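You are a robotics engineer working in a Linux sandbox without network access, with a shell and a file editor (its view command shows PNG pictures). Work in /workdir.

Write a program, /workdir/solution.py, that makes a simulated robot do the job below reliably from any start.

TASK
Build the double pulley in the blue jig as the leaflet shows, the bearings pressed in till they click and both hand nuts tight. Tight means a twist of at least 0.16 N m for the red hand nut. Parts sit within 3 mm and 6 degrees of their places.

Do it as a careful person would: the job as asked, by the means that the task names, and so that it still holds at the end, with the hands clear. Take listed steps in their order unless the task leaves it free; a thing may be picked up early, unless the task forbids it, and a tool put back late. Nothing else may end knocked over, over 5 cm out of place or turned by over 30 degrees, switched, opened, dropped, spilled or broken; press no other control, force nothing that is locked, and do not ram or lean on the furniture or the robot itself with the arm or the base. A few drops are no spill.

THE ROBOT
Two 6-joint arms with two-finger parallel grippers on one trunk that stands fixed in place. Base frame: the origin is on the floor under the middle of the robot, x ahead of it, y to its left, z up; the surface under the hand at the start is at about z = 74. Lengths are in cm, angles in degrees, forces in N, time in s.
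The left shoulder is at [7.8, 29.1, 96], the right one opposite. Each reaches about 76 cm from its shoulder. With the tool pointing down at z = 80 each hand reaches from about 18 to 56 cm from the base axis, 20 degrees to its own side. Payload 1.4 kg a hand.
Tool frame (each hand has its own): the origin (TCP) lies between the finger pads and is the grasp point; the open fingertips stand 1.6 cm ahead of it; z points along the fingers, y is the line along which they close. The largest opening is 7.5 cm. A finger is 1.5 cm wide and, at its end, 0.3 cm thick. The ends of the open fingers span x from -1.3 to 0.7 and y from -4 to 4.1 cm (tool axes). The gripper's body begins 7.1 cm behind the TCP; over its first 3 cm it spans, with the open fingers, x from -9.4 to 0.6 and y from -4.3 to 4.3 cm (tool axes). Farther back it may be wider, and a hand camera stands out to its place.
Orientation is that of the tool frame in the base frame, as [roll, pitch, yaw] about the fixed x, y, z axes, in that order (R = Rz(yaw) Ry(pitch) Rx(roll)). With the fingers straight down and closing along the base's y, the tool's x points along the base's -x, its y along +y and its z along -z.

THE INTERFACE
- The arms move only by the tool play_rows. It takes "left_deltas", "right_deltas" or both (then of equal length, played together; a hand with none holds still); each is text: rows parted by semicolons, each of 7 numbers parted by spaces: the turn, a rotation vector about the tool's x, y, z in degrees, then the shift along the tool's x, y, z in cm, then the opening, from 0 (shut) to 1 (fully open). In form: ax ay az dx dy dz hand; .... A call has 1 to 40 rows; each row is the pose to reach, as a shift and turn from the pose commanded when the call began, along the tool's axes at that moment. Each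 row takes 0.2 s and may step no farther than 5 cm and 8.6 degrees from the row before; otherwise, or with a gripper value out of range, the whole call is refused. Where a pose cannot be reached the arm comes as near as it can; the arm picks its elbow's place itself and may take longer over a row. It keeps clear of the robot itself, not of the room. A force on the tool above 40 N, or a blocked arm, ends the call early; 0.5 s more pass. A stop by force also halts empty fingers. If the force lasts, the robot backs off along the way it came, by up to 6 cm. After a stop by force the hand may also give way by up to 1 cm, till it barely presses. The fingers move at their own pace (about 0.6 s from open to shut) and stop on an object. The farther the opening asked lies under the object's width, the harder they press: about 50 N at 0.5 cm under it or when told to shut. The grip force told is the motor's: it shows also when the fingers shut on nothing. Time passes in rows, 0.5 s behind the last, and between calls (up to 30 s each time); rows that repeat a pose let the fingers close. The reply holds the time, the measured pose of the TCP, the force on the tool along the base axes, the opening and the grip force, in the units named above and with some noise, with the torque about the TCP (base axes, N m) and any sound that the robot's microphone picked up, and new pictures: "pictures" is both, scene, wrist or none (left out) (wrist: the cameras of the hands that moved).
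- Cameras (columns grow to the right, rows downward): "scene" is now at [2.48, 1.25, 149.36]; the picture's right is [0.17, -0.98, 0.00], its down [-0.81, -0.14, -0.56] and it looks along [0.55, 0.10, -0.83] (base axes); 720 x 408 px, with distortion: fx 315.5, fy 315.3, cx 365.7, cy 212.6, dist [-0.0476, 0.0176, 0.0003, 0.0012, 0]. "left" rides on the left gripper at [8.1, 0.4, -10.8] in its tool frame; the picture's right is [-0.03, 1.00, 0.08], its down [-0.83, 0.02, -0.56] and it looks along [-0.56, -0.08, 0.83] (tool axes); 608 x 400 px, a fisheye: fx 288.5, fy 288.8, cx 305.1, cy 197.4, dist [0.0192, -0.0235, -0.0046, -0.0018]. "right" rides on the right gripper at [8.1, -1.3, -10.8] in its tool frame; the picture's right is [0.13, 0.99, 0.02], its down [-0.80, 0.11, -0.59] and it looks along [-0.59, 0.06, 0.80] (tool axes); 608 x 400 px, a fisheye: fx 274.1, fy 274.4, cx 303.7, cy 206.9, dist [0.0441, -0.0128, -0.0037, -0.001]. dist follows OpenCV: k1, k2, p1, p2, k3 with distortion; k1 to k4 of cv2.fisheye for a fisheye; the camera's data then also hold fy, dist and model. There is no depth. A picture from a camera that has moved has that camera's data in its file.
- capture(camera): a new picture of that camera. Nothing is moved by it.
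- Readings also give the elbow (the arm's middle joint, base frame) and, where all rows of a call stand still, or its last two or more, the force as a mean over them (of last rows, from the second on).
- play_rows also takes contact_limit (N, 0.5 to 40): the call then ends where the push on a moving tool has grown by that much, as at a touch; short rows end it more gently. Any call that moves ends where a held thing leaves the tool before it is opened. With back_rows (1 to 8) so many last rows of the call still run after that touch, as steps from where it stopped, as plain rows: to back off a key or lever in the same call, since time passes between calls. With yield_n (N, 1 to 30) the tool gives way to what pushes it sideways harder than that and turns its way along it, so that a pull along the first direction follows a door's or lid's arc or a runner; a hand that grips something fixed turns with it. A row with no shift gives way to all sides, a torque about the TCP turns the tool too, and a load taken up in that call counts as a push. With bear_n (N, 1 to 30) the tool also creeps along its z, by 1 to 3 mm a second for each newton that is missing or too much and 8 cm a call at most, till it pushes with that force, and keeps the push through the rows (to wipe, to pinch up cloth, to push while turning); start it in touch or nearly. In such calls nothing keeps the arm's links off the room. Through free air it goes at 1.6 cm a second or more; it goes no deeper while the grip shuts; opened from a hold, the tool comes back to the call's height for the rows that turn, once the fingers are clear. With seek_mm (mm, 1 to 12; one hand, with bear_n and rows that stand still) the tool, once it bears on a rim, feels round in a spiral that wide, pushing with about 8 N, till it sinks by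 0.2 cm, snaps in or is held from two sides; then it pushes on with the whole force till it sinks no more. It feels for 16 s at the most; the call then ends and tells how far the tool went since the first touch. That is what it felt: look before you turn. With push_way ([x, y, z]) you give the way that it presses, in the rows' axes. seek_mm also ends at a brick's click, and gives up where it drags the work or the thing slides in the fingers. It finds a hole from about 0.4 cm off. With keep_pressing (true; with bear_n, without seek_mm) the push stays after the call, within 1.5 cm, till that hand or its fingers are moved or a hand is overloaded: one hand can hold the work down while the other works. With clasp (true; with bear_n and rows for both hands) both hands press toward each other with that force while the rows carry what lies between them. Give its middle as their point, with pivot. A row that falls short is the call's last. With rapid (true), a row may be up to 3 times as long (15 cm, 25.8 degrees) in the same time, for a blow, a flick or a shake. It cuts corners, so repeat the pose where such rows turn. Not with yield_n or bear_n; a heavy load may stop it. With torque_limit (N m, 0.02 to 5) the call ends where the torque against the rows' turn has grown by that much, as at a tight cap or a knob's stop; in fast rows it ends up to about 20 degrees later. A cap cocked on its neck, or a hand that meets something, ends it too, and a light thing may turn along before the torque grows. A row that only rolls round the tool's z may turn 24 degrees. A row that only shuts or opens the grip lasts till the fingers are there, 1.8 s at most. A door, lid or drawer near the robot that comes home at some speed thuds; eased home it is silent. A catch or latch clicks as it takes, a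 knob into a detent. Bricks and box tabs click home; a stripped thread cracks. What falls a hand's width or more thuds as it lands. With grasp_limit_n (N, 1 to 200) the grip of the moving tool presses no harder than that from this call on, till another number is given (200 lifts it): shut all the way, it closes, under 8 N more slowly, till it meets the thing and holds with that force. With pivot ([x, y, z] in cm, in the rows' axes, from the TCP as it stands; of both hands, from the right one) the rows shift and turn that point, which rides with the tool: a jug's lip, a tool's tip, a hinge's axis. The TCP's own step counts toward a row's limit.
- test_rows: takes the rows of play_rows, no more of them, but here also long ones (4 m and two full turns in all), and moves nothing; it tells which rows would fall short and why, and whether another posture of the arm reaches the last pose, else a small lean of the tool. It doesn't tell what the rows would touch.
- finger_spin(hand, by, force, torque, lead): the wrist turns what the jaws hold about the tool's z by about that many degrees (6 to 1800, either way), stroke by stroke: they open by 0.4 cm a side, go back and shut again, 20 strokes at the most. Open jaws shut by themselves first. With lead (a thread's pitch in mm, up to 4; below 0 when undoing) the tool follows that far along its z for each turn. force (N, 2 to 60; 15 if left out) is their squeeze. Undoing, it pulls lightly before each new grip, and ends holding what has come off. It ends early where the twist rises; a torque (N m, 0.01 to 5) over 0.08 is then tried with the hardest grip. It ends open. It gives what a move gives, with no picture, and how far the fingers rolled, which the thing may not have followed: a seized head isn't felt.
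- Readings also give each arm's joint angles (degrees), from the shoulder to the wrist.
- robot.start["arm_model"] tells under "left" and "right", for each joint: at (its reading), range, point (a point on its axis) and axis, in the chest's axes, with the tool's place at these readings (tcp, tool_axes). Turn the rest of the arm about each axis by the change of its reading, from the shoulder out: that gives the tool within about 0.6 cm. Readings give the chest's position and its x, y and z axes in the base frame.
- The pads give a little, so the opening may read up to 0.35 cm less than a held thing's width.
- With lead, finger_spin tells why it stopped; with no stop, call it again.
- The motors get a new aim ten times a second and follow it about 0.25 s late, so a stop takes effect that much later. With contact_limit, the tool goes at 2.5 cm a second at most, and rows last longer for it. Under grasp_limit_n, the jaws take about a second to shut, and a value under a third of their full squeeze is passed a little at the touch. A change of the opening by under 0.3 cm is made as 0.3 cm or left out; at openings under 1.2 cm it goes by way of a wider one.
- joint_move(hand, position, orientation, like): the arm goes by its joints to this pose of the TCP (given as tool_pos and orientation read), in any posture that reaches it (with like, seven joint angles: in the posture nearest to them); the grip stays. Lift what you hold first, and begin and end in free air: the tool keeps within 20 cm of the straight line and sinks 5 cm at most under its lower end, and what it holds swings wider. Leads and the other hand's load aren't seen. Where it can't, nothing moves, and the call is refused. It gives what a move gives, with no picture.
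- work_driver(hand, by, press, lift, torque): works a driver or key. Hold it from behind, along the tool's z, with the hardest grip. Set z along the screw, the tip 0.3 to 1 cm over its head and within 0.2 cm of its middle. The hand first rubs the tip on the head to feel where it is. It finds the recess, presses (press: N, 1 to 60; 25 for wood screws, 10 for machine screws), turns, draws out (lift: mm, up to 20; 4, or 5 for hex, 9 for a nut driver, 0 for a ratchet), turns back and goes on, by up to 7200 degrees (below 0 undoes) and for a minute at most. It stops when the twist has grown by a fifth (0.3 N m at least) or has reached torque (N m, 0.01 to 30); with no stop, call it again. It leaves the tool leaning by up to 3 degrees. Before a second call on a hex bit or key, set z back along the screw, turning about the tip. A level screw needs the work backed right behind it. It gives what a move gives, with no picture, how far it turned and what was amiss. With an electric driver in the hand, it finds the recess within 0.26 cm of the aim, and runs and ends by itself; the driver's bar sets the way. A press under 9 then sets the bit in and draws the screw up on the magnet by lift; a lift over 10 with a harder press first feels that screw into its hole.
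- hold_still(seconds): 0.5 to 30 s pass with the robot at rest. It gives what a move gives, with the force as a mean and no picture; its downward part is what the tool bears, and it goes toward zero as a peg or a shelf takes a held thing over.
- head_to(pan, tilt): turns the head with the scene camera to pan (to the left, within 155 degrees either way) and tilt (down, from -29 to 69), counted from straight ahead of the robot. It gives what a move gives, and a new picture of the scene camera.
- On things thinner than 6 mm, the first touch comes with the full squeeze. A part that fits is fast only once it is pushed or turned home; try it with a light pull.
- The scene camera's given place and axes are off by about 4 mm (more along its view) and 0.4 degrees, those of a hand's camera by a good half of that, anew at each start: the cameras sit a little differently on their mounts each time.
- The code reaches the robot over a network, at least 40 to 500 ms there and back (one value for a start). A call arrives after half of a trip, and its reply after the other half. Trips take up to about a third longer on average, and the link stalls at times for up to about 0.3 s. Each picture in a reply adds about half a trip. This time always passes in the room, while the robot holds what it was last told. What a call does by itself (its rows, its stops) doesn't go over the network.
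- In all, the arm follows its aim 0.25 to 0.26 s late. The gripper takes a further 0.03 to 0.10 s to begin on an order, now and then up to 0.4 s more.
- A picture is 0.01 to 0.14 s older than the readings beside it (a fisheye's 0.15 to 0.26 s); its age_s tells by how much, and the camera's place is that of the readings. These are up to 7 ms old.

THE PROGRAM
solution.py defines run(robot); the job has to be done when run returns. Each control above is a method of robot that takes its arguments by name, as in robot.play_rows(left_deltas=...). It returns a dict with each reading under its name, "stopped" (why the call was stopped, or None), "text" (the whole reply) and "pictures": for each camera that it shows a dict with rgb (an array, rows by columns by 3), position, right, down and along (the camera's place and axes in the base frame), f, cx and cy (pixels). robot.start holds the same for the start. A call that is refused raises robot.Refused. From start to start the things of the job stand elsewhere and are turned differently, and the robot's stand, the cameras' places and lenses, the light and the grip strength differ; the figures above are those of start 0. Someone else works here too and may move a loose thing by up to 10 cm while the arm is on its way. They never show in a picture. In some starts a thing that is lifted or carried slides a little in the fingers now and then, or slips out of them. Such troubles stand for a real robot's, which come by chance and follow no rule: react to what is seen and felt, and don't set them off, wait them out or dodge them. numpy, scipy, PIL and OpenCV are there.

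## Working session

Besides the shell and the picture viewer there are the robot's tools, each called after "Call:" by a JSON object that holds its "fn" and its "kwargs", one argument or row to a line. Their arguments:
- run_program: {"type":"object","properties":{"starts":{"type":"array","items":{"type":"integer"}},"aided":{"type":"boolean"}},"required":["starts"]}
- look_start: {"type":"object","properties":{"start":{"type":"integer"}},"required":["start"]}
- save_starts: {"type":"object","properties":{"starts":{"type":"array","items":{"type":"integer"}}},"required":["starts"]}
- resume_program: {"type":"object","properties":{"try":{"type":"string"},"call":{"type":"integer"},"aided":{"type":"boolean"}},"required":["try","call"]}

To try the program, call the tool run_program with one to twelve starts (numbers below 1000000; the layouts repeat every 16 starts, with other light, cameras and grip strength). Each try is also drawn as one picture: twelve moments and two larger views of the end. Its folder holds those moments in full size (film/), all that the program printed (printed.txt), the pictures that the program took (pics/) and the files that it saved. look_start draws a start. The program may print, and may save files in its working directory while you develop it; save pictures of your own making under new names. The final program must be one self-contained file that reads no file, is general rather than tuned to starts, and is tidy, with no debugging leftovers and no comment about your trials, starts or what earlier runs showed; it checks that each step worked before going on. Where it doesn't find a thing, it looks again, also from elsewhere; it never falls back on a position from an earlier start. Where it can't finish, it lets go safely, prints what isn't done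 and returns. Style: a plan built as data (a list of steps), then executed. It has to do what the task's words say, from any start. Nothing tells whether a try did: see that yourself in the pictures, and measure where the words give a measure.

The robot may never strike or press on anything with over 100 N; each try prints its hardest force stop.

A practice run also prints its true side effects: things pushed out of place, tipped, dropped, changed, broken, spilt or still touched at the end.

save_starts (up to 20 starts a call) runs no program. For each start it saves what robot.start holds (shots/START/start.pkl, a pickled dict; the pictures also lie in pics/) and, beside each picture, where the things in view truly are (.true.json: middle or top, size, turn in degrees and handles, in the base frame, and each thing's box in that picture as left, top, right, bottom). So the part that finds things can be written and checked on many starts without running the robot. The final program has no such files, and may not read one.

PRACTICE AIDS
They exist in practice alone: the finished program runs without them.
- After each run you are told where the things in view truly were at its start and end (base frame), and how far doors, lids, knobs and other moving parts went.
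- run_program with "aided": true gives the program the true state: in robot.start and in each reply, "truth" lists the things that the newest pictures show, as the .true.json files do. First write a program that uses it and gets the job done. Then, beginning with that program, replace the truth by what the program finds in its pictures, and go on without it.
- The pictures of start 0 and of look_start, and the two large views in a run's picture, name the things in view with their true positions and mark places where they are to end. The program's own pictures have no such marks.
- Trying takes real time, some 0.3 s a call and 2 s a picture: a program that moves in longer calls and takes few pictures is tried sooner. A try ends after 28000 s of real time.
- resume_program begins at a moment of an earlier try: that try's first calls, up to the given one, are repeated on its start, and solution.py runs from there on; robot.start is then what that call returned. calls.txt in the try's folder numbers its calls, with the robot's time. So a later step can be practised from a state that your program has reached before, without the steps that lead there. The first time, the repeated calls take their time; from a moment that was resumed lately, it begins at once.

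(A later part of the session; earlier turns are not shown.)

View /workdir/dev/v0.png

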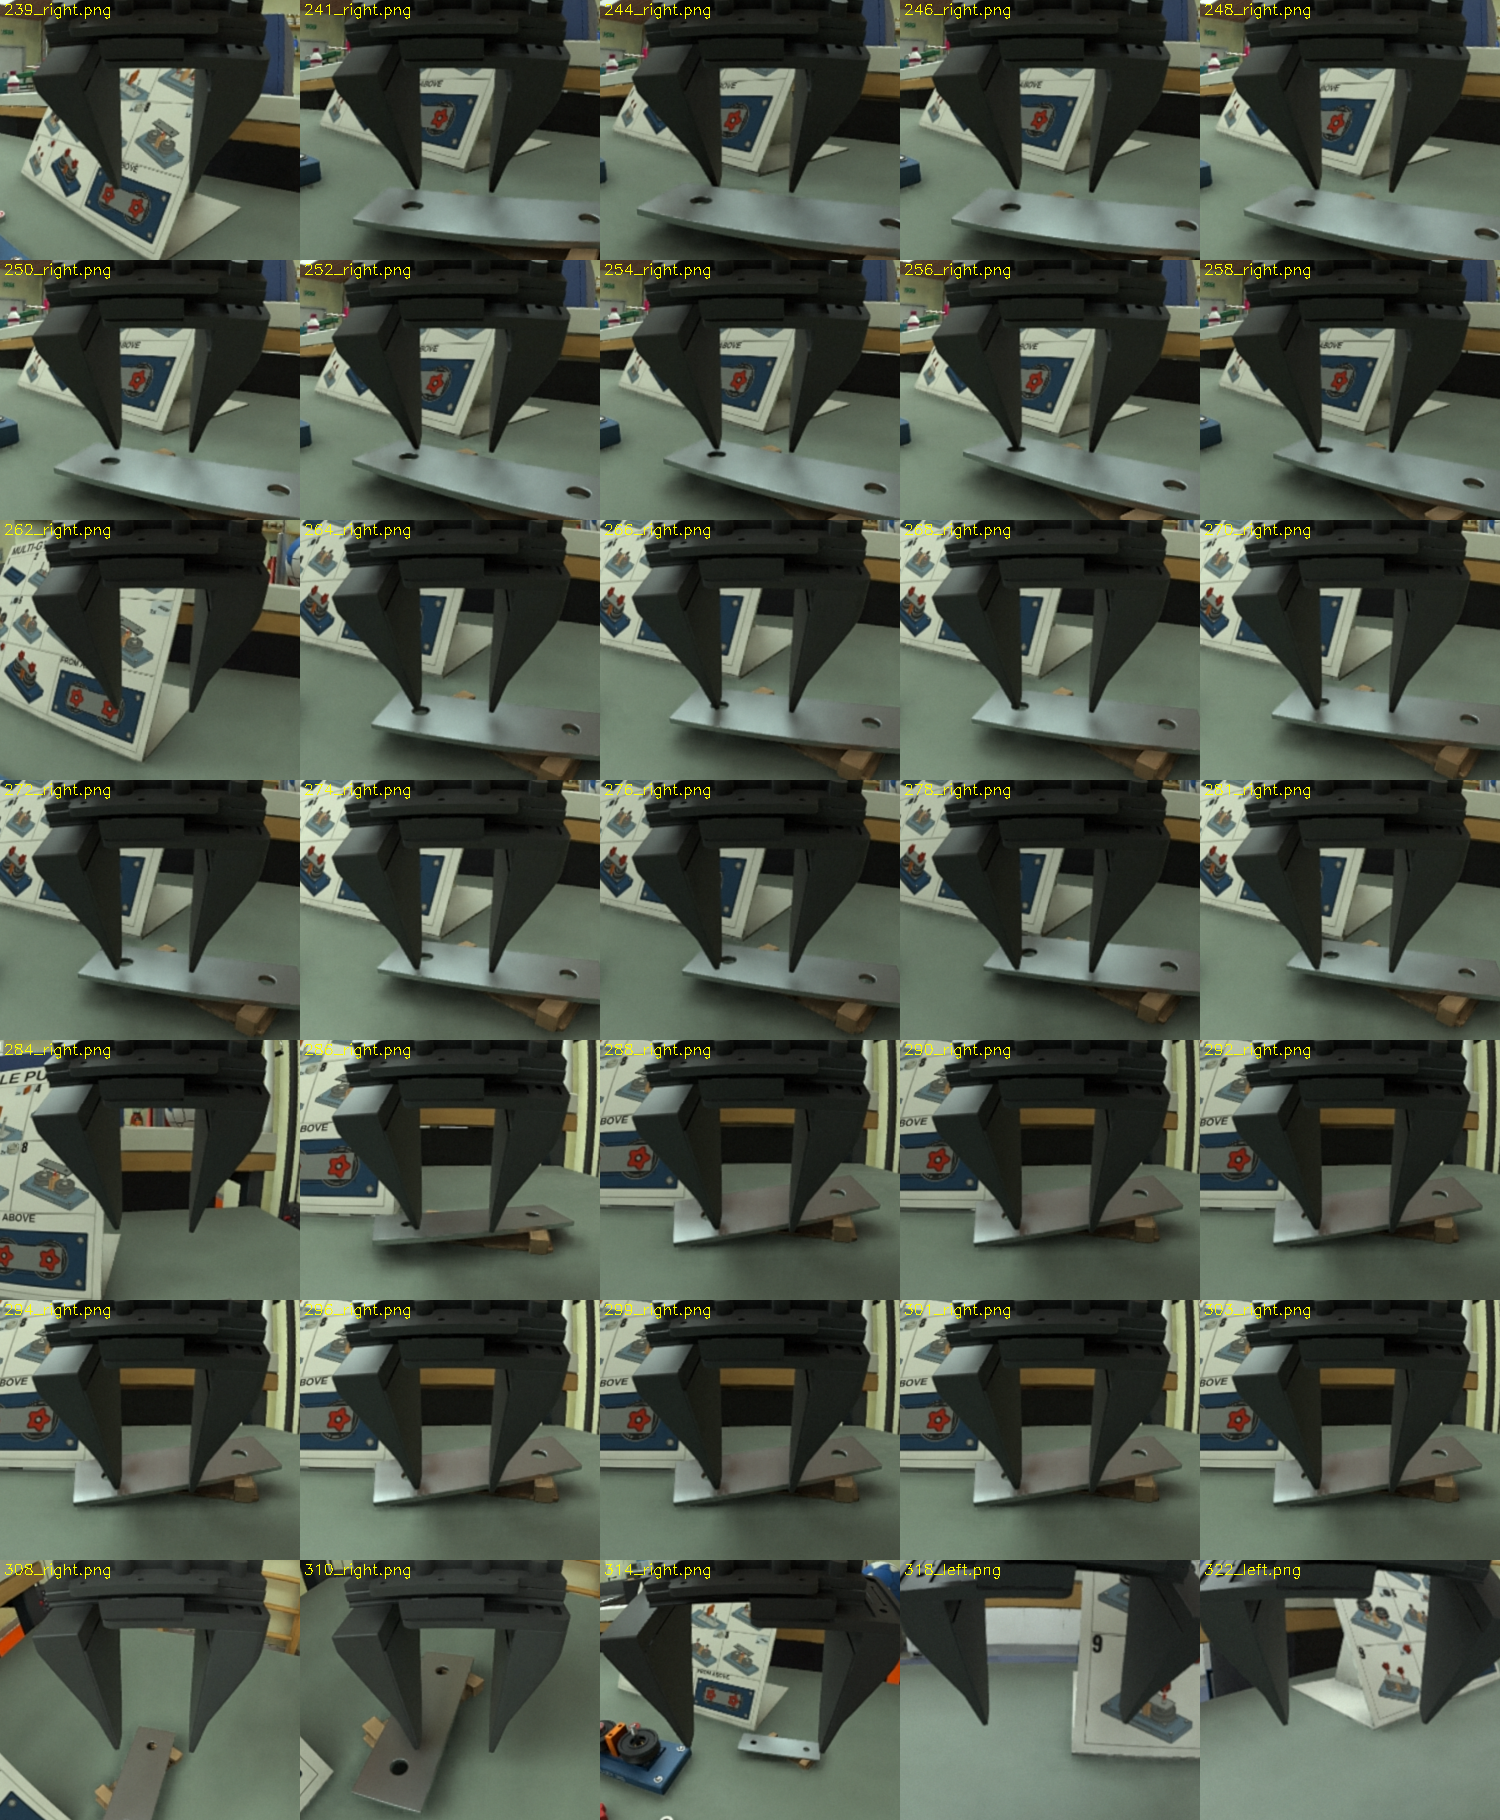

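```bash
cd /workdir && cat src/j_workplace.py src/i_search.py
```

```text
# --------------------------------------------------------------------------------------
# The workplace: what lies where, and the looking around that keeps this up to date.
# --------------------------------------------------------------------------------------

PARTS = [PLATE, GUARD, COVER] + 2 * [BUSH, WHEEL, BEARING, SPACER, NUT]


class Workplace:
    def __init__(self, body):
        self.body, self.belief = body, body.belief
        self.jig, self.parts = self.belief.add(JIG), [self.belief.add(kind) for kind in PARTS]
        self.area = BEFORE_ROBOT  # the cells where parts may lie
        self.to_leaflet = None  # for each cell, how far it lies before the leaflet's foot
        self.rest = None  # the pose of the rest on which the drilled plate waits
        self.failed = []  # the tool poses with which the present step has been tried in vain
        self.handled = None  # the thing last reached for, until it is seen where it lies

    def loose(self, kind=None):
        return [thing for thing in self.parts if thing.carrier is None and kind in (None, thing.kind)]

    def at_hand(self, kind):
        return [thing for thing in self.loose(kind) if not thing.missing]

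    def overview(self, pan):
        for arm in self.body.arms.values():
            arm.park()
        self.body.call("head_to", pan=pan, tilt=58)
        return View(self.body, "scene")

    def outlook(self, side, bearing, radius):
        """A view from a hand's camera, from high up."""
        position = (SHOULDERS[side] + turn(Z, bearing) @ X * radius) * [1, 1, 0] + (self.belief.table + 22) * Z
        self.body.use(side).travel(pose(position, tool_axes(bearing, 15)), FULL_OPENING)
        return View(self.body, side)

    def survey(self):
        """Find the jig, the table's edges and the parts, and learn how each arm misreads itself."""
        for pan in (0, -25, 25):
            if self.jig.missing:
                self.chart_table(Chart(self.overview(pan), BEFORE_ROBOT))
        if self.jig.missing:
            raise Setback("the jig is nowhere to be seen")
        for side, shoulder in SHOULDERS.items():
            bearing = heading(self.belief.place(self.jig)[:3, 3] - shoulder)
            self.outlook(side, bearing, 30).align()
            view = self.outlook(side, bearing + shoulder[1], 34)
            view.track_all()
            self.review(view, afresh=(BEARING, SPACER))

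    def chart_table(self, chart):
        chart.find(self.jig)
        if self.jig.missing:
            return
        jig = self.belief.relative(self.jig, None).place
        along, behind, _ = np.moveaxis(apply(inverse(jig), GROUND) * np.sign(jig[0, 1]), -1, 0)
        chart.area = chart.table_top(fringe=0) & (np.hypot(along, behind) < 55) & (np.abs(GROUND[..., 1]) < 72)
        chart.find_missing()
        top = chart.table_top(fringe=5)
        leaflet = ~top & (behind > 8) & (np.abs(along) < 32)
        self.area, self.to_leaflet = top & (np.hypot(along, behind) < 62), depth_in(~leaflet) - depth_in(leaflet)

    def review(self, view, afresh=()):
        """Search a picture for the loose things that are not where they were, and for all of some kinds."""
        for thing in self.loose():
            if view.shows(thing) or view.misses(thing):
                thing.missing = thing.kind in afresh or not view.shows(thing)
        if any(thing.missing for thing in self.parts):
            Chart(view, self.area).find_missing()
        for cover in self.loose(COVER):
            place = None if cover.missing else self.belief.relative(cover, None).place
            if place is not None and cover is not self.handled and abs(place[2, 3] - COVER.raised) < 0.45:
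                self.rest = place

    def lookouts(self, near):
        """Views in which to search: first of the place where a thing was last, then of everywhere."""
        if near is not None:
            side = min(SHOULDERS, key=lambda side: np.linalg.norm(near - SHOULDERS[side]))
            offset = near - SHOULDERS[side]
            for back in (20, 12):
                yield self.outlook(side, heading(offset), max(np.hypot(*offset[:2]) - back, 22))
        yield self.overview(heading(self.belief.place(self.jig)[:3, 3]))
        for side, radius, bearing in itertools.product(SHOULDERS, (24, 40), (-50, -20, 10, 40)):
            yield self.outlook(side, bearing * np.sign(SHOULDERS[side][1]), radius)

    def account(self, bound_for=None):
        """Find out what became of the thing last handled. If it was over the pose it was bound for, it may lie there."""
        thing = self.handled
        if thing:
            near = None if thing.local is None else self.belief.place(thing)[:3, 3]
            was_over = near is not None and bound_for is not None and np.linalg.norm(near[:2] - bound_for[:2, 3]) < 3
            if not (was_over and self.examine(thing, bound_for)):
                self.hunt(thing, near)
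        self.handled = None

    def hunt(self, thing, near):
        """Find a thing again, wherever and however it lies."""
        thing.local, thing.missing, examined = None, True, []
        for index, view in enumerate(self.lookouts(near)):
            view.track_all()
            guesses = [pose(point - thing.kind.middle) for point in Chart(view, self.area).blobs(thing.kind)]
            self.review(view, afresh=(BEARING, SPACER) if index > 2 else ())
            if not thing.missing:
                guesses.insert(0, self.belief.place(thing))
            for guess in guesses:
                if all(np.linalg.norm((guess - other)[:3, 3]) > 2 for other in examined):
                    examined.append(guess)
                    if self.examine(thing, guess):
                        return
                thing.local, thing.missing = None, True
        raise Setback(f"no {thing.kind.name} is to be seen")

    def examine(self, thing, guess):
        """Look closely from several sides for a thing near a pose. Returns whether it is there, and takes in how it lies."""
        kind, belief, thing.local, thing.missing = thing.kind, self.belief, None, True
        side, tools = Planner(self).viewpoints(apply(guess, kind.middle), kind)
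        if not tools:
            return False
        arm, views = self.body.use(side), []
        for tool in tools:
            arm.travel(tool, FULL_OPENING)
            arm.glide(tool, stride=1.0)
            views.append(View(self.body, side))
            views[-1].track_all()
            views[-1].keep()
        quality, place = self.best_lie(thing, guess, [Chart(view, self.area) for view in views])
        place = inverse(belief.place(None)) @ place
        stands = tilt(place) < 12 and abs(place[2, 3]) < 0.4
        if quality < (0.4 if stands else 0.45):
            return False
        if stands:
            belief.lay(thing, pose(place[:3, 3] * [1, 1, 0], turn(Z, heading(place[:3, 0]))))
        else:
            belief.toss(thing, place, 8)
        views[-1].kept, thing.missing = None, False
        views[-1].track(thing)
        return True

    def best_lie(self, thing, guess, charts):
        """The pose near a guess, any way up, at which a thing shows best in several charts, and how well it does."""
        kind, scale = thing.kind, self.belief.scale
        places = lying_poses(kind, apply(guess, kind.middle), charts, scale)[:24]
        places += [shifted(guess, up * Z) for up in (self.belief.table - guess[2, 3], -0.5, 0, 0.7, 1.4, 2.1)]
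        for count in (8, 4, 1):
            trials = sorted((self.trial(thing, place, charts) for place in places), key=lambda trial: -trial[0])[:count]
            places = [place @ over for _, place in trials for over in (np.eye(4), pose(kind.height * scale * Z, turn(X, 180)))]
        return trials[0][0], min(places, key=tilt) if kind.reversible else places[0]

    def trial(self, thing, place, charts):
        """How well a thing shows in several charts once it is fitted near a pose, and its fitted pose."""
        with self.belief.supposing():
            self.belief.toss(thing, inverse(self.belief.place(None)) @ place, 22)
            for chart in charts:
                self.belief.unsettle(thing, spread(0.16, 0.1, 3.5 / thing.kind.reach, 3.5 / thing.kind.reach))
                chart.view.track(thing)
            place, sightings = self.belief.place(thing), [chart.view.seen[thing] for chart in charts if chart.view.seen[thing]]
            matched = sum(seen.quality * seen.count * ramp(seen.surprise, 11, 4) for seen in sightings)
            edges = matched / (sum(seen.count for seen in sightings) + 40)
            colour = np.mean([chart.agreement(thing) for chart in charts])
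            sunk = self.belief.table - apply(place, thing.kind.rims * self.belief.scale)[:, 2].min()
            return edges * ramp(colour, -0.3, 0.55) * ramp(sunk, 1.0, 0.3), place

    def strays(self):
        """The loose things that lie askew, or on the jig."""
        def astray(place):
            on_jig = (np.abs(apply(inverse(self.belief.place(self.jig)), place[:3, 3])[:2]) < JIG.outline.max(axis=0)).all()
            return tilt(place) > 8 or on_jig
        return [thing for thing in self.at_hand(None) if astray(self.belief.place(thing))]

    def supply(self, kind):
        """The loose things of a kind whose place is known; if there is none, one is searched for."""
        if not self.at_hand(kind):
            self.handled = self.loose(kind)[0]
            self.account()
        return self.at_hand(kind)


# --------------------------------------------------------------------------------------
# Searching a picture for things whose place is not known.
# --------------------------------------------------------------------------------------

CELL = 0.25
GROUND = np.stack(np.meshgrid(np.arange(10, 96, CELL), np.arange(-85, 75, CELL), 0, indexing="ij"), axis=-1)[:, :, 0]
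BEFORE_ROBOT = (np.abs(GROUND[..., :2] - [52, 0]) < [18, 50]).all(axis=-1)
IN_REACH = np.any([np.linalg.norm((GROUND - shoulder)[..., :2], axis=-1) < 70 for shoulder in SHOULDERS.values()], axis=0)


def blurred(image, width):
    return cv2.GaussianBlur(np.asarray(image, np.float32), (0, 0), width / CELL)


def depth_in(mask):
    """How far each cell lies inside a region of the ground."""
    return CELL * cv2.distanceTransform(mask.astype(np.uint8), cv2.DIST_L2, 5)


def cells(points):
    index = np.round((points[..., :2] - GROUND[0, 0, :2]) / CELL).astype(int)
    return tuple(np.moveaxis(np.clip(index, 0, np.array(GROUND.shape[:2]) - 1), -1, 0))


def ramp(values, zero, one):
    return np.clip((values - zero) / (one - zero), 0, 1)


def stencils(kind, yaw):
    """Weights for the mean over a kind's footprint, and for that over a ring around it."""
    outline = kind.outline @ turn(Z, yaw)[:2, :2].T / CELL
    half = int(np.abs(outline).max() + 3 / CELL)
    inside = cv2.fillPoly(np.zeros((2 * half + 1,) * 2, np.uint8), [np.int32(16 * (outline[:, ::-1] + half))], 1, shift=4)
    ring = np.abs(depth_in(inside == 0) - 0.9 - 0.35 * kind.waist) < 0.4
    return np.float32(inside / inside.sum()), np.float32(ring / ring.sum())


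class Chart:
    """A picture laid out flat on the table top, with its colours measured against the bare table's."""

    def __init__(self, view, area):
        self.view, self.belief, self.area, self.eye = view, view.belief, area, view.eye().place
        points = apply(inverse(self.eye), GROUND + self.belief.table * Z)
        pixels, self.rays = view.picture.project(points), unit(points)
        self.shown = view.picture.contains(pixels) & (points[..., 2] > 0) & (self.rays @ self.eye[2, :3] < -0.35)
        self.hide(view.gripper())
        known = view.solids([thing for thing in self.belief.things if not thing.missing])
        distance, _, material, _ = cast(known, self.rays.reshape(-1, 3))
        self.distance = np.minimum(distance.reshape(self.shown.shape) * self.belief.scale, np.linalg.norm(points, axis=-1))
        self.backdrop = np.where(self.shown, material.reshape(self.shown.shape), -1)
        self.hide(known)
        colours = np.log(view.picture.colours(pixels) + 15)
        red, green, blue = np.moveaxis(colours - self.table_colours(colours), -1, 0)
        light, red, yellow = (red + green + blue) / 3, red - green, green - blue
        tint = np.hypot(red, yellow)
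        self.bare = (blurred(tint, 0.3) < 0.05) & (np.abs(light + 0.17) < 0.25) & self.shown
        dark = ramp(light, -0.2, -0.45) * ramp(tint, 0.35, 0.25)
        grey = ramp(red - yellow + 0.2 * np.maximum(light, 0), 0.04, 0.09) * ramp(tint, 0.35, 0.25)
        steel = grey * ramp(light, -0.9, -0.7)
        self.hues = {
            BLUE: ramp(-red - yellow, 0.15, 0.4),
            RED: ramp(red - 0.3 * yellow, 0.25, 0.6),
            ORANGE: ramp(red, 0.15, 0.35) * ramp(yellow, 0.0, 0.15),
            BRASS: ramp(yellow, 0.06, 0.2) * ramp(red - yellow, 0.15, 0.0),
            BLACK: dark * grey, STEEL: steel, WHITE: steel,
        }
        self.cues = {
            JIG: self.hues[BLUE], WHEEL: dark, NUT: self.hues[RED], GUARD: self.hues[ORANGE],
            PLATE: steel, COVER: steel, BUSH: self.hues[BRASS],
            BEARING: ramp(red, 0.03, 0.15) * ramp(blurred(red - yellow, 0.6), -0.02, 0.03),
            SPACER: ramp(np.maximum(light + red - yellow, np.abs(light - blurred(light, 1))), 0.04, 0.15) * ramp(tint, 0.3, 0.15),
        }

    def table_colours(self, colours):
        """The colour that bare table has, or would have, in each cell: that of the large even patches near by."""
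        changes = np.linalg.norm(np.gradient(blurred(colours, 0.3), axis=(0, 1)), axis=(0, 3))
        even = self.shown & (changes < 3.5 * np.percentile(np.r_[changes[self.shown & self.area], 0], 30))
        count, patches = cv2.connectedComponents(cv2.erode(np.uint8(even), None), connectivity=4)
        within = np.bincount(patches[self.area & (patches > 0)], minlength=count)
        plain = (within == within.max()) | (within > np.maximum(100 / CELL ** 2, 0.6 * np.bincount(patches.ravel())))
        sums = np.dstack([colours, np.ones(patches.shape)]) * plain[patches, None]
        sums = blurred(sums, 3.0) + 0.01 * sums.mean(axis=(0, 1))
        return sums[..., :3] / sums[..., 3:]

    def covered(self, solids):
        return (cast(solids, self.rays.reshape(-1, 3))[1] >= 0).reshape(self.shown.shape)

    def hide(self, solids):
        self.shown &= depth_in(~self.covered(solids)) > 0.3

    def table_top(self, fringe):
        """The bare table and what lies on it, without the floor or anything large, nor the fringe of these."""
        strange = ~self.bare & self.shown
        large = depth_in(depth_in(strange) < 7) < 7.5
        for _ in range(int(fringe / CELL)):
            large |= strange & (depth_in(~large) < 1.5 * CELL)
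        _, regions = cv2.connectedComponents(np.uint8(~large & (depth_in(~self.bare) < 12)))
        return regions == 1 + np.bincount(regions[self.area & self.bare], minlength=2)[1:].argmax()

    def against(self, kind):
        """What speaks against a kind when it shows around it: its own colour, or for small parts anything at all."""
        return np.float32(self.shown * np.maximum(self.cues[kind], 1.3 * ~self.bare * (kind.reach < 1.5)))

    def spots(self, kind, height):
        """The few upright poses, at a given height over the table, at which the colours suit a kind best."""
        yaws, cue = np.arange(0, kind.period or 1, 10), np.float32(self.cues[kind] * self.shown)
        scores = np.array([cv2.filter2D(cue, -1, footprint) - 0.7 * cv2.filter2D(self.against(kind), -1, ring)
                           for footprint, ring in (stencils(kind, yaw) for yaw in yaws)])
        best = blurred(scores.max(axis=0), 0.1 + 0.15 * kind.waist ** 2) * self.area
        eye = self.eye[:3, 3] - self.belief.table * Z
        for _ in range(4):
            cell = np.unravel_index(best.argmax(), best.shape)
            if best[cell] < 0.2:
                return
            position = GROUND[cell] + (eye - GROUND[cell]) * (height + kind.waist) / eye[2] - kind.waist * Z
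            for yaw in [yaws[scores[(..., *cell)].argmax()]] if kind.reach > 5 else yaws[::2]:
                yield pose(position, turn(Z, yaw))
            best[np.linalg.norm(GROUND - GROUND[cell], axis=-1) < 1 + min(kind.reach, 3)] = 0

    def merit(self, thing, spot):
        """How well a thing, fitted near a spot, explains the edges and the colours there."""
        with self.belief.supposing():
            self.belief.lay(thing, spot)
            self.view.track(thing)
            away = depth_in(~self.covered(self.view.solids([thing])))
        inside, ring, sighting = away == 0, np.abs(away - 0.8) < 0.4, self.view.seen[thing]
        colours = ((self.cues[thing.kind] * self.shown * self.area)[inside].sum() / (1 + (0.3 + 0.7 * self.shown)[inside].sum())
                   - self.against(thing.kind)[ring].sum() / (1 + self.shown[ring].sum()))
        edges = (sighting.quality * sighting.count + 0.4 * 30) / (sighting.count + 30) if sighting else 0.3
        return min(colours, 0.65) + edges

    def find(self, thing):
        """Put a missing thing where it shows best, if it shows well enough anywhere."""
        lay_low = thing.local is not None and self.belief.relative(thing, None).place[2, 3] < thing.kind.raised / 2
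        spots = list(self.spots(thing.kind, 0 if lay_low else thing.kind.raised))
        merits = [self.merit(thing, spot) for spot in spots]
        self.view.seen[thing] = None
        if spots and max(merits) > (0.85 if thing.kind.faint and thing.kind.reach < 2 else 1.05):
            self.belief.lay(thing, spots[np.argmax(merits)])
            self.view.track(thing)
            self.hide(self.view.solids([thing]))
            thing.missing = False

    def find_missing(self):
        for kind in self.cues:
            for thing in sorted(self.belief.things, key=lambda thing: thing.local is None):
                if thing.kind is kind and thing.missing:
                    self.find(thing)

    def telling(self, own):
        """The cells in which nothing else is expected that looks like one of some materials."""
        alike = (np.linalg.norm(TINTS[:, None] - TINTS[own], axis=-1) < 0.15) & ((SHADES[:, None] < 0) == (SHADES[own] < 0))
        return np.where(self.backdrop == TABLE, self.area, np.isin(self.backdrop, np.flatnonzero(~alike.any(axis=1))))

    def likeness(self, kind):
        """How far each cell shows a kind's materials, be it before the jig or the pulley; NaN where there is no telling."""
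        own = [prism.material for prism in kind.prisms]
        unchanged = sum(self.hues[material] * (depth_in(self.backdrop != material) < 0.5) for material in (BLUE, BLACK))
        likeness = np.max([self.hues[material] for material in own], axis=0) * np.maximum(1 - unchanged, 0)
        return np.where(depth_in(self.telling(own)) > 0.3, likeness, np.nan)

    def blobs(self, kind):
        """The few points at which something unknown has a kind's colours and about its size."""
        likeness, size = np.nan_to_num(self.likeness(kind)), min(kind.reach, 2.5)
        scores = blurred(likeness, 0.5 * size) - blurred(likeness, 1.5 * size)
        scores *= ((depth_in(self.area) > 1.5) | (self.backdrop > TABLE)) & IN_REACH
        for _ in range(2):
            cell = np.unravel_index(scores.argmax(), scores.shape)
            if scores[cell] > 0.2:
                yield apply(self.eye, self.rays[cell] * (self.distance[cell] - 0.7 * size))
            scores[np.linalg.norm(GROUND - GROUND[cell], axis=-1) < 2 + kind.reach] = 0

    def agreement(self, thing):
        """How far a thing shows its own colour where it is taken to be."""
        solids, material = self.view.solids([thing]), thing.kind.prisms[-1].material
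        aside = np.linalg.norm(np.cross(self.rays, apply(solids[0][1], thing.kind.middle)), axis=-1)
        near = aside < aside.min() + thing.kind.reach + 1
        distance, _, materials, _ = cast(solids, self.rays[near])
        shown = (materials == material) & (distance * self.belief.scale < self.distance[near]) & self.telling([material])[near]
        return (self.hues[material][near][shown].sum() + 2) / (shown.sum() + 4)

    def overlap(self, likeness, rims, margin):
        """For many sets of a thing's rim points: how far the likeness is high within them, and low a margin outside."""
        eye, ways = self.eye[:3, 3], circle(1.0)[::2]

        def flat(points):
            return (eye + (points - eye) * (eye[2] - self.belief.table) / np.maximum(eye[2] - points[..., 2:], 1))[..., :2]

        def along(corners):
            return np.array([corners + share * (np.roll(corners, -1, axis=1) - corners) for share in (0.15, 0.5, 0.85)])

        hull = np.take_along_axis(rims, (flat(rims) @ ways.T).argmax(axis=1)[..., None], axis=1)
        within, outside = along(0.75 * hull + 0.25 * hull.mean(axis=1, keepdims=True)), along(flat(hull) + margin * ways)
        inner = cells(flat(within))
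        in_front = np.linalg.norm(within - eye, axis=-1) < self.distance[inner] + 0.3
        steps = np.where(in_front, np.minimum(likeness[inner], 0.8), 0.25) - likeness[cells(outside)]
        return np.average(steps.mean(axis=0), axis=1, weights=np.linalg.norm(outside[2] - outside[0], axis=-1))


def lying_poses(kind, point, charts, scale):
    """Poses near a point, any way up, at which a kind covers its colours in several charts; the best first."""
    margin = 0.25 + 0.05 * kind.reach
    likenesses = [blurred(np.nan_to_num(chart.likeness(kind), nan=0.3), margin) for chart in charts]
    bulk = kind.rims[kind.rims[:, 2] < 3 * kind.waist]
    rims, random, count = (bulk - kind.middle) * scale, np.random.default_rng(0), 80
    middles, axes = np.tile(point, (count, 1)), Rotation.from_quat(random.normal(size=(count, 4))).as_matrix()
    scores = np.full(count, -np.inf)
    for stride in np.geomspace(1.0, 0.05, 250):
        steps = stride * random.normal(size=(2, count, 3))
        moved, turned = middles + steps[0], Rotation.from_rotvec(steps[1] / 2).as_matrix() @ axes
        points = moved[:, None] + rims @ turned.transpose(0, 2, 1)
        trial = np.mean([chart.overlap(likeness, points, margin) for chart, likeness in zip(charts, likenesses)], axis=0)
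        trial -= 0.05 * np.square(moved - point).sum(axis=1) / (1 + kind.reach) ** 2
        better = trial > scores
        scores[better], middles[better], axes[better] = trial[better], moved[better], turned[better]
    return [pose(middles[index], axes[index]) @ pose(-kind.middle * scale) for index in np.argsort(-scores)]
```

```bash
cd /workdir && cat src/h_eyes.py; cat dev/trace.py; cat dev/replay.py; cat dev/rp.py
```

```text
# --------------------------------------------------------------------------------------
# Looking: every picture refines the belief by the known things in it.
# --------------------------------------------------------------------------------------

CLEAREST_FIRST = [NUT, WHEEL, GUARD, JIG, BUSH, PLATE, BEARING, SPACER, COVER]


class View:
    """A new picture, tied to the belief about the camera that took it."""

    def __init__(self, body, camera):
        self.belief, self.camera, self.arm = body.belief, camera, body.arms.get(camera)
        self.picture = Picture(body.call("capture", camera=camera)["pictures"][camera])
        self.mount = inverse(self.arm.reading) @ self.picture.reported if self.arm else self.picture.reported
        self.seen, self.kept = {}, None
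        if self.arm and not self.arm.mount_is_known and not self.arm.held:
            self.track_fingers()

    def mounted(self):
        return Estimate(self.mount) @ self.belief.adjusted(np.eye(4), self.belief.mounts[self.camera])

    def eye(self):
        if self.kept:
            return self.belief.frame(None) @ self.kept
        return self.belief.frame(self.camera) @ self.mounted() if self.arm else self.mounted()

    def keep(self):
        """Tie the picture to the table, so that it stays good when the arm moves on."""
        self.kept = Estimate(inverse(self.belief.place(None)) @ self.eye().place)

    def expected(self, thing):
        return self.belief.unscaled(self.eye().inverse() @ self.belief.frame(thing))

    def solids(self, things):
        eye, scale = inverse(self.eye().place), self.belief.scale
        places = [eye @ self.belief.place(thing) for thing in things]
        return [(thing.kind.prisms, pose(place[:3, 3] / scale, place[:3, :3])) for thing, place in zip(things, places)]

    def gripper(self):
        if not self.arm:
            return []
        return gripper_solids(inverse(self.mounted().place), self.arm.opening, self.belief.scale)

    def sight(self, thing):
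        expected = self.expected(thing)
        others = self.solids([other for other in self.belief.known() if other is not thing]) + self.gripper()
        return sight(self.picture, thing.kind.prisms, expected.place, self.belief.doubt(expected), others)

    def shows(self, thing, surprise=6.5):
        sighting = self.seen.get(thing)
        return bool(sighting) and sighting.quality > (0.35 if thing.kind.faint else 0.4) and sighting.surprise < surprise

    def misses(self, thing):
        """Whether a thing should be in plain view but does not show."""
        return bool(self.seen.get(thing)) and self.seen[thing].count > 40 and not self.shows(thing, surprise=9)

    def track(self, thing):
        """Look for a thing where it should be, and learn from it if it is there."""
        sighting = self.seen[thing] = self.sight(thing)
        if self.shows(thing):
            self.belief.learn(sighting.rows @ self.expected(thing).slope, sighting.values)

    def track_all(self, but=None):
        for thing in sorted(self.belief.known(), key=lambda thing: CLEAREST_FIRST.index(thing.kind)):
            if thing is not but:
                self.track(thing)

    def follow(self, thing, stir, about=None):
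        """Track all things, last one that has likely stirred a little and may have been jolted far more."""
        self.track_all(but=thing)
        self.belief.unsettle(thing, stir, about)
        calm = self.sight(thing)
        with self.belief.supposing():
            self.belief.unsettle(thing, 10 * stir, about)
            jolted = self.sight(thing)
        if calm and jolted and jolted.quality > 0.48:
            if jolted.quality * jolted.count > (1.12 if calm.surprise < 5 else 0.98) * calm.quality * calm.count:
                self.belief.unsettle(thing, 10 * stir, about)
        self.track(thing)

    def align(self):
        """Track all things while the camera's pose is still vague: begin with the one that makes the rest fit best."""
        merits = {}
        for anchor in self.belief.known():
            if anchor.kind.reach > 2:
                with self.belief.supposing():
                    self.track(anchor)
                    if self.shows(anchor):
                        self.track_all(but=anchor)
                        merits[anchor] = sum(self.seen[thing].quality - 0.4 for thing in self.seen if self.shows(thing))
        if not merits:
            raise Setback(f"the {self.camera} camera shows none of the known things")
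        anchor = max(merits, key=merits.get)
        self.track(anchor)
        self.track_all(but=anchor)

    def track_fingers(self):
        """Learn how the camera sits on the gripper from where the fingertips show."""
        (fronts, place), _ = gripper_solids(np.eye(4), self.arm.opening, 1.0)
        tips = [Prism(BLACK, front.starts[front.starts[:, 1] > -2], 0.6, 0.65, shows="top") for front in fronts[1:]]
        expected = self.eye().inverse() @ self.belief.frame(self.camera) @ Estimate(place)
        sighting = sight(self.picture, tips, expected.place, self.belief.doubt(expected), [])
        if sighting and sighting.quality > 0.43 and sighting.surprise < 6.5:
            self.belief.learn(sighting.rows @ expected.slope, sighting.values)
            self.arm.mount_is_known = True




# ---- dev tracing ----
import pickle,time,sys,functools,os
np.set_printoptions(legacy='1.25',linewidth=220,formatter={'float':lambda v:f'{v:.2f}'})
class Rec:
    def __init__(s,robot): s.r=robot; s.start=robot.start; s.Refused=robot.Refused; s.log=[]; s.n=0; s.views={}
    def __getattr__(s,name):
        def f(**kw):
            try: r=getattr(s.r,name)(**kw)
            except s.Refused as e: s.log.append((name,kw,str(e))); raise
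            s.n+=1; s.log.append((name,kw,{**r,'pictures':{c:{k:v for k,v in p.items() if k!='rgb'} for c,p in (r.get('pictures') or {}).items()}}))
            extra=[l for l in r['text'].split('\n') if not l.startswith(('left_','right_','left joints','right joints','clock','chest','head pan','taken','played','stops so far'))]
            if extra or r.get('stopped'): T('   >>',name,r.get('stopped'),extra)
            return r
        return f
REC=None; TF=None
def T(*a): print(REC.n,*a,file=TF,flush=True)
def nm(t): return t.kind.name.split()[0][:4]+str(t.unknowns.start//6-11)
def _wrap(cls,name,before=None,after=None):
    old=getattr(cls,name)
    @functools.wraps(old)
    def f(self,*a,**k):
        if before: before(self,*a,**k)
        r=old(self,*a,**k)
        if after: after(r,self,*a,**k)
        return r
    setattr(cls,name,f)
def _keep(v): REC.views[REC.n]=(v.camera,[(t.kind.name,v.solids([t])[0][1],v.seen.get(t) and v.seen[t].quality) for t in v.belief.known()],v.arm and (inverse(v.eye().place)@v.arm.place,v.arm.opening,v.belief.scale))
TN={PLATE:'studded side plate',GUARD:'orange cable guard',COVER:'drilled side plate',BUSH:'brass bush',WHEEL:'black pulley wheel',SPACER:'white spacer',BEARING:'ball bearing',NUT:'red hand nut'}
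def _true(b,t):
    c=apply(b.place(t),[0,0,t.kind.height/2*b.scale]); ts=[u for u in REC.log[-1][2].get('truth',[]) if u['name']==TN.get(t.kind)]
    if not ts: return ''
    u=min(ts,key=lambda u:np.linalg.norm(c-u['centre'])); d=c-u['centre']
    return f"TRUE d[{d[0]:.1f} {d[1]:.1f} {d[2]:.1f}] t{u.get('tilt')}"
def _follow(r,v,t,*a,**k):
    _keep(v); b=v.belief; s=v.seen.get(t); f=sys._getframe(2); who=[]
    while f and len(who)<1:
        if not f.f_code.co_name.startswith(('watch','f','passed')) or f.f_code.co_name in('fit',): who.append(f.f_code.co_name)
        f=f.f_back
    base=FIT.base; P=b.relative(t,base if t is not base else FIT.workplace.jig).place; H=b.relative(t,v.camera).place; A=v.arm.place; d=apply(A,PINCH)-b.place(t)[:3,3]; fw=unit(np.cross(A[:3,1],Z))
    T(f"  {who[0][:8]:8s} {v.camera[0]} {nm(t)}",f"q{s.quality:.2f}/{s.surprise:.1f}/{s.count}" if s else 'UNSEEN','' if v.shows(t) else 'NO',f"base{P[:3,3]/b.scale} y{heading(P[:3,0]):.1f} t{tilt(P):.1f} pinch{np.array([d@fw,d@A[:3,1],d[2]])} op{v.arm.opening:.2f} F{v.arm.sensed('wrist_force')[2]:.0f}",_true(b,t),*[f'!{nm(o)}:{x.quality:.2f}/{x.surprise:.0f}' for o,x in v.seen.items() if x and o is not t and not v.shows(o) and x.count>30])
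_wrap(View,'follow',after=_follow)
_wrap(Workplace,'review',after=lambda r,w,v,*a,**k:(_keep(v),any(t.missing for t in w.parts) and T('  missing',[nm(t) for t in w.parts if t.missing])))
_wrap(Chart,'find',after=lambda r,c,t:t.missing or c.view.camera=='scene' and REC.n<6 or T('  found',nm(t),c.belief.place(t)[:3,3]))
def _take(f,c):
    A=f.belief.place(c.thing)@c.hold; B=c.goal@c.hold
    T(f" take {nm(c.thing)} {c.side} cost {c.cost:.1f} pitch {np.degrees(np.arcsin(-A[2,0])):.0f} roll {np.degrees(np.arcsin(A[2,1])):.0f} at {A[:2,3]} q",f.belief.angles_for(c.side,A).round().astype(int),f"to {B[:2,3]}",f.belief.angles_for(c.side,B).round().astype(int))
_wrap(Fitter,'take',before=_take)
_wrap(Planner,'sweep',after=lambda r,*a:T('  sweep',a[-1],r))
_wrap(Fitter,'stroke',after=lambda r,f,a,n,*m:T(f"  stroke {'TIGHT' if r else 'STOP' if n in f.snug else ''} M{a.twist}"))
_co=carry_out
def carry_out(fitter,step):
    global FIT; FIT=fitter; T('STEP',step.text,f'cpu {time.process_time():.0f} scale {fitter.belief.scale:.3f}'); return _co(fitter,step)
_wrap(Setback,'__init__',before=lambda s,m:T('SETBACK',m))
_run=run
def run(robot):
    global REC,TF
    REC=Rec(robot); TF=open('trace.txt','w')
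    try: _run(REC)
    finally: pickle.dump((REC.log,REC.views,{**robot.start,'pictures':{}}),open('log.pkl','wb'))
_wrap(Arm,'rub',before=lambda *a,**k:T('  rub'))
_wrap(Arm,'push',after=lambda r,a,p,m:T('  push',m,r))
_wrap(Workplace,'examine',before=lambda w,t,p:(T('  examine',nm(t),p[:3,3]),TRIALS.clear()),after=lambda r,w,t,p:T('  examined',r,*[f'{q:.2f}/t{tilt(P):.0f}' for q,P in sorted(TRIALS[-10:],key=lambda x:-x[0])[:6]],*([w.belief.relative(t,None).place[:3,3],f't{tilt(w.belief.place(t)):.0f}',_true(w.belief,t)] if r else [])))
TRIALS=[]
_wrap(Workplace,'trial',after=lambda r,*a:TRIALS.append(r))
_lp=lying_poses
def lying_poses(kind,point,charts,scale):
    import copy,types
    b=charts[0].belief; vs=[]
    for c in charts:
        v=c.view; vs.append(dict(camera=v.camera,picture={**vars(v.picture),'rgb':v.picture.rgb.astype(np.float16)},mount=v.mount,kept=v.kept.place,opening=v.arm.opening))
    B={**vars(b),'things':[(t.kind.name,t.unknowns,t.local,b.things.index(t.carrier) if isinstance(t.carrier,Thing) else t.carrier,t.missing) for t in b.things]}
    pickle.dump((kind.name,point,vs,B,np.packbits(charts[0].area),REC.log[-1][2].get('truth')),open(f'ex{REC.n}.pkl','wb'))
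    return _lp(kind,point,charts,scale)
_wrap(Planner,'resting',after=lambda r,p,a:T(f"  resting {r[:3,3]} t{tilt(r):.0f} pitch {pitch_of(r@inverse(a.load)):.0f}",p.belief.angles_for(a.side,r@inverse(a.load)).round().astype(int)))
_wrap(Planner,'righting',after=lambda c,p,t:T(f"  right {nm(t)} {c.side} cost {c.cost:.0f}",*([f"pitch {pitch_of(c.goal@c.hold):.0f} roll {np.degrees(np.arcsin((c.goal@c.hold)[2,1])):.0f} rel {pitch_of(c.hold):.0f} w {c.grip.width} cant {np.degrees(np.arcsin(c.hold[2,1])):.0f}"] if c.side else [])))
# replay.py RUN [solution]: runs a program against the logged replies; collects views
import os; os.environ["OMP_NUM_THREADS"]=os.environ["OPENBLAS_NUM_THREADS"]="1"
import sys,pickle,io,contextlib,numpy as np,cv2
sys.path.insert(0,'/workdir/dev')
from mont import mont
class End(BaseException): pass
def replay(run,sol=None,upto=10**9,quiet=True,hook=None):
    L=pickle.load(open(f'/workdir/runs/{run}/log.pkl','rb')); sol=sol or f'/workdir/runs/{run}/solution.py'
    st=run.split('start')[1]
    class Fake:
        class Refused(Exception): pass
        start=pickle.load(open(f'/workdir/runs/{run}/start.pkl' if os.path.exists(f'/workdir/runs/{run}/start.pkl') else f'/workdir/shots/{st}/start.pkl','rb')); n=0
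        def __getattr__(s,name):
            def f(**kw):
                if Fake.n>=min(len(L),upto) or L[Fake.n][0]!=name: raise End()
                Fake.n+=1; return L[Fake.n-1][2]
            return f
    g={'__name__':'__main__'}; exec(compile(open(sol).read(),sol,'exec'),g); views={}
    old=g['View'].track_all
    def ta(self,*a,**k):
        if hook: hook(g,Fake.n,self)
        r=old(self,*a,**k); views[Fake.n]=(self.picture,self.solids(),[(t.kind,self.seen.get(t)) for t in self.belief.known()]); return r
    g['View'].track_all=ta; cwd=os.getcwd(); os.makedirs('/tmp/rp',exist_ok=True); os.chdir('/tmp/rp')
    try:
        with contextlib.redirect_stdout(io.StringIO()) if quiet else contextlib.nullcontext(): g['run'](Fake())
    except End: pass
    os.chdir(cwd); return g,L,views
def draw(g,raw,view,focus=None,size=520,half=None,sighted=False,only=None,dots=True):
    pic,solids,seen=view; outs=[]
    for i,(k,s) in enumerate(seen):
        if only is not None and i not in only: continue
        o=g['Outline'](pic,k.prisms,s.place if sighted and s else solids[i][1],solids[:i]+solids[i+1:])
        if o.count: outs.append((i,o.pixels))
    if focus is None: c=np.array(raw.shape[1::-1])/2; h=half or 200
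    elif isinstance(focus,int): px=dict(outs)[focus]; c=(px.max(0)+px.min(0))/2; h=half or (px.max(0)-px.min(0)).max()/2+8
    else: c=pic.project(g['apply'](solids[focus[0]][1],focus[1])); h=half or 50
    sc=size/2/h*(-1 if pic.fisheye else 1); A=np.array([[sc,0,size/2-sc*c[0]],[0,sc,size/2-sc*c[1]]]); im=cv2.warpAffine(raw,A,(size,size),flags=cv2.INTER_CUBIC)
    for i,px in outs if dots else []:
        for u in px: cv2.circle(im,tuple(int(a) for a in (A@[*u,1])*16),13,[(255,0,0),(255,255,0),(0,255,255),(255,0,255),(0,255,0)][i%5 if i<13 else 1],-1,cv2.LINE_AA,4)
    return im
def rgb(L,n): return list(L[n-1][2]['pictures'].values())[0]['rgb']
"""Replay: current src against logged replies. Captures are taken in order; other calls jump to the reply before the next capture."""
from load import load; g=load(); globals().update(g)
import ov,pickle,glob,sys
class End(BaseException): pass
def fake(run,upto=10**9):
    log,_,st=ov.logs(run); L=[l for l in log if isinstance(l[2],dict)]
    class F:
        class Refused(Exception): pass
        start=st; n=0
        def __getattr__(s,name):
            def f(**kw):
                k=next((i for i in range(F.n,len(L)) if L[i][0]=='capture'),None)
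                if k is None or k>=upto: raise End()
                if name!='capture':
                    F.n=k; return {**L[k-1][2],'stopped':None}
                if L[k][1]!=kw: raise End()
                F.n=k+1; return {**L[k][2],'pictures':{kw['camera']:{**L[k][2]['pictures'][kw['camera']],'rgb':ov.load(run,k+1)['rgb']}}}
            return f
    return F()
def runs(pat): return [d.split('/')[-1] for d in sorted(glob.glob('/workdir/runs/'+pat))]
```

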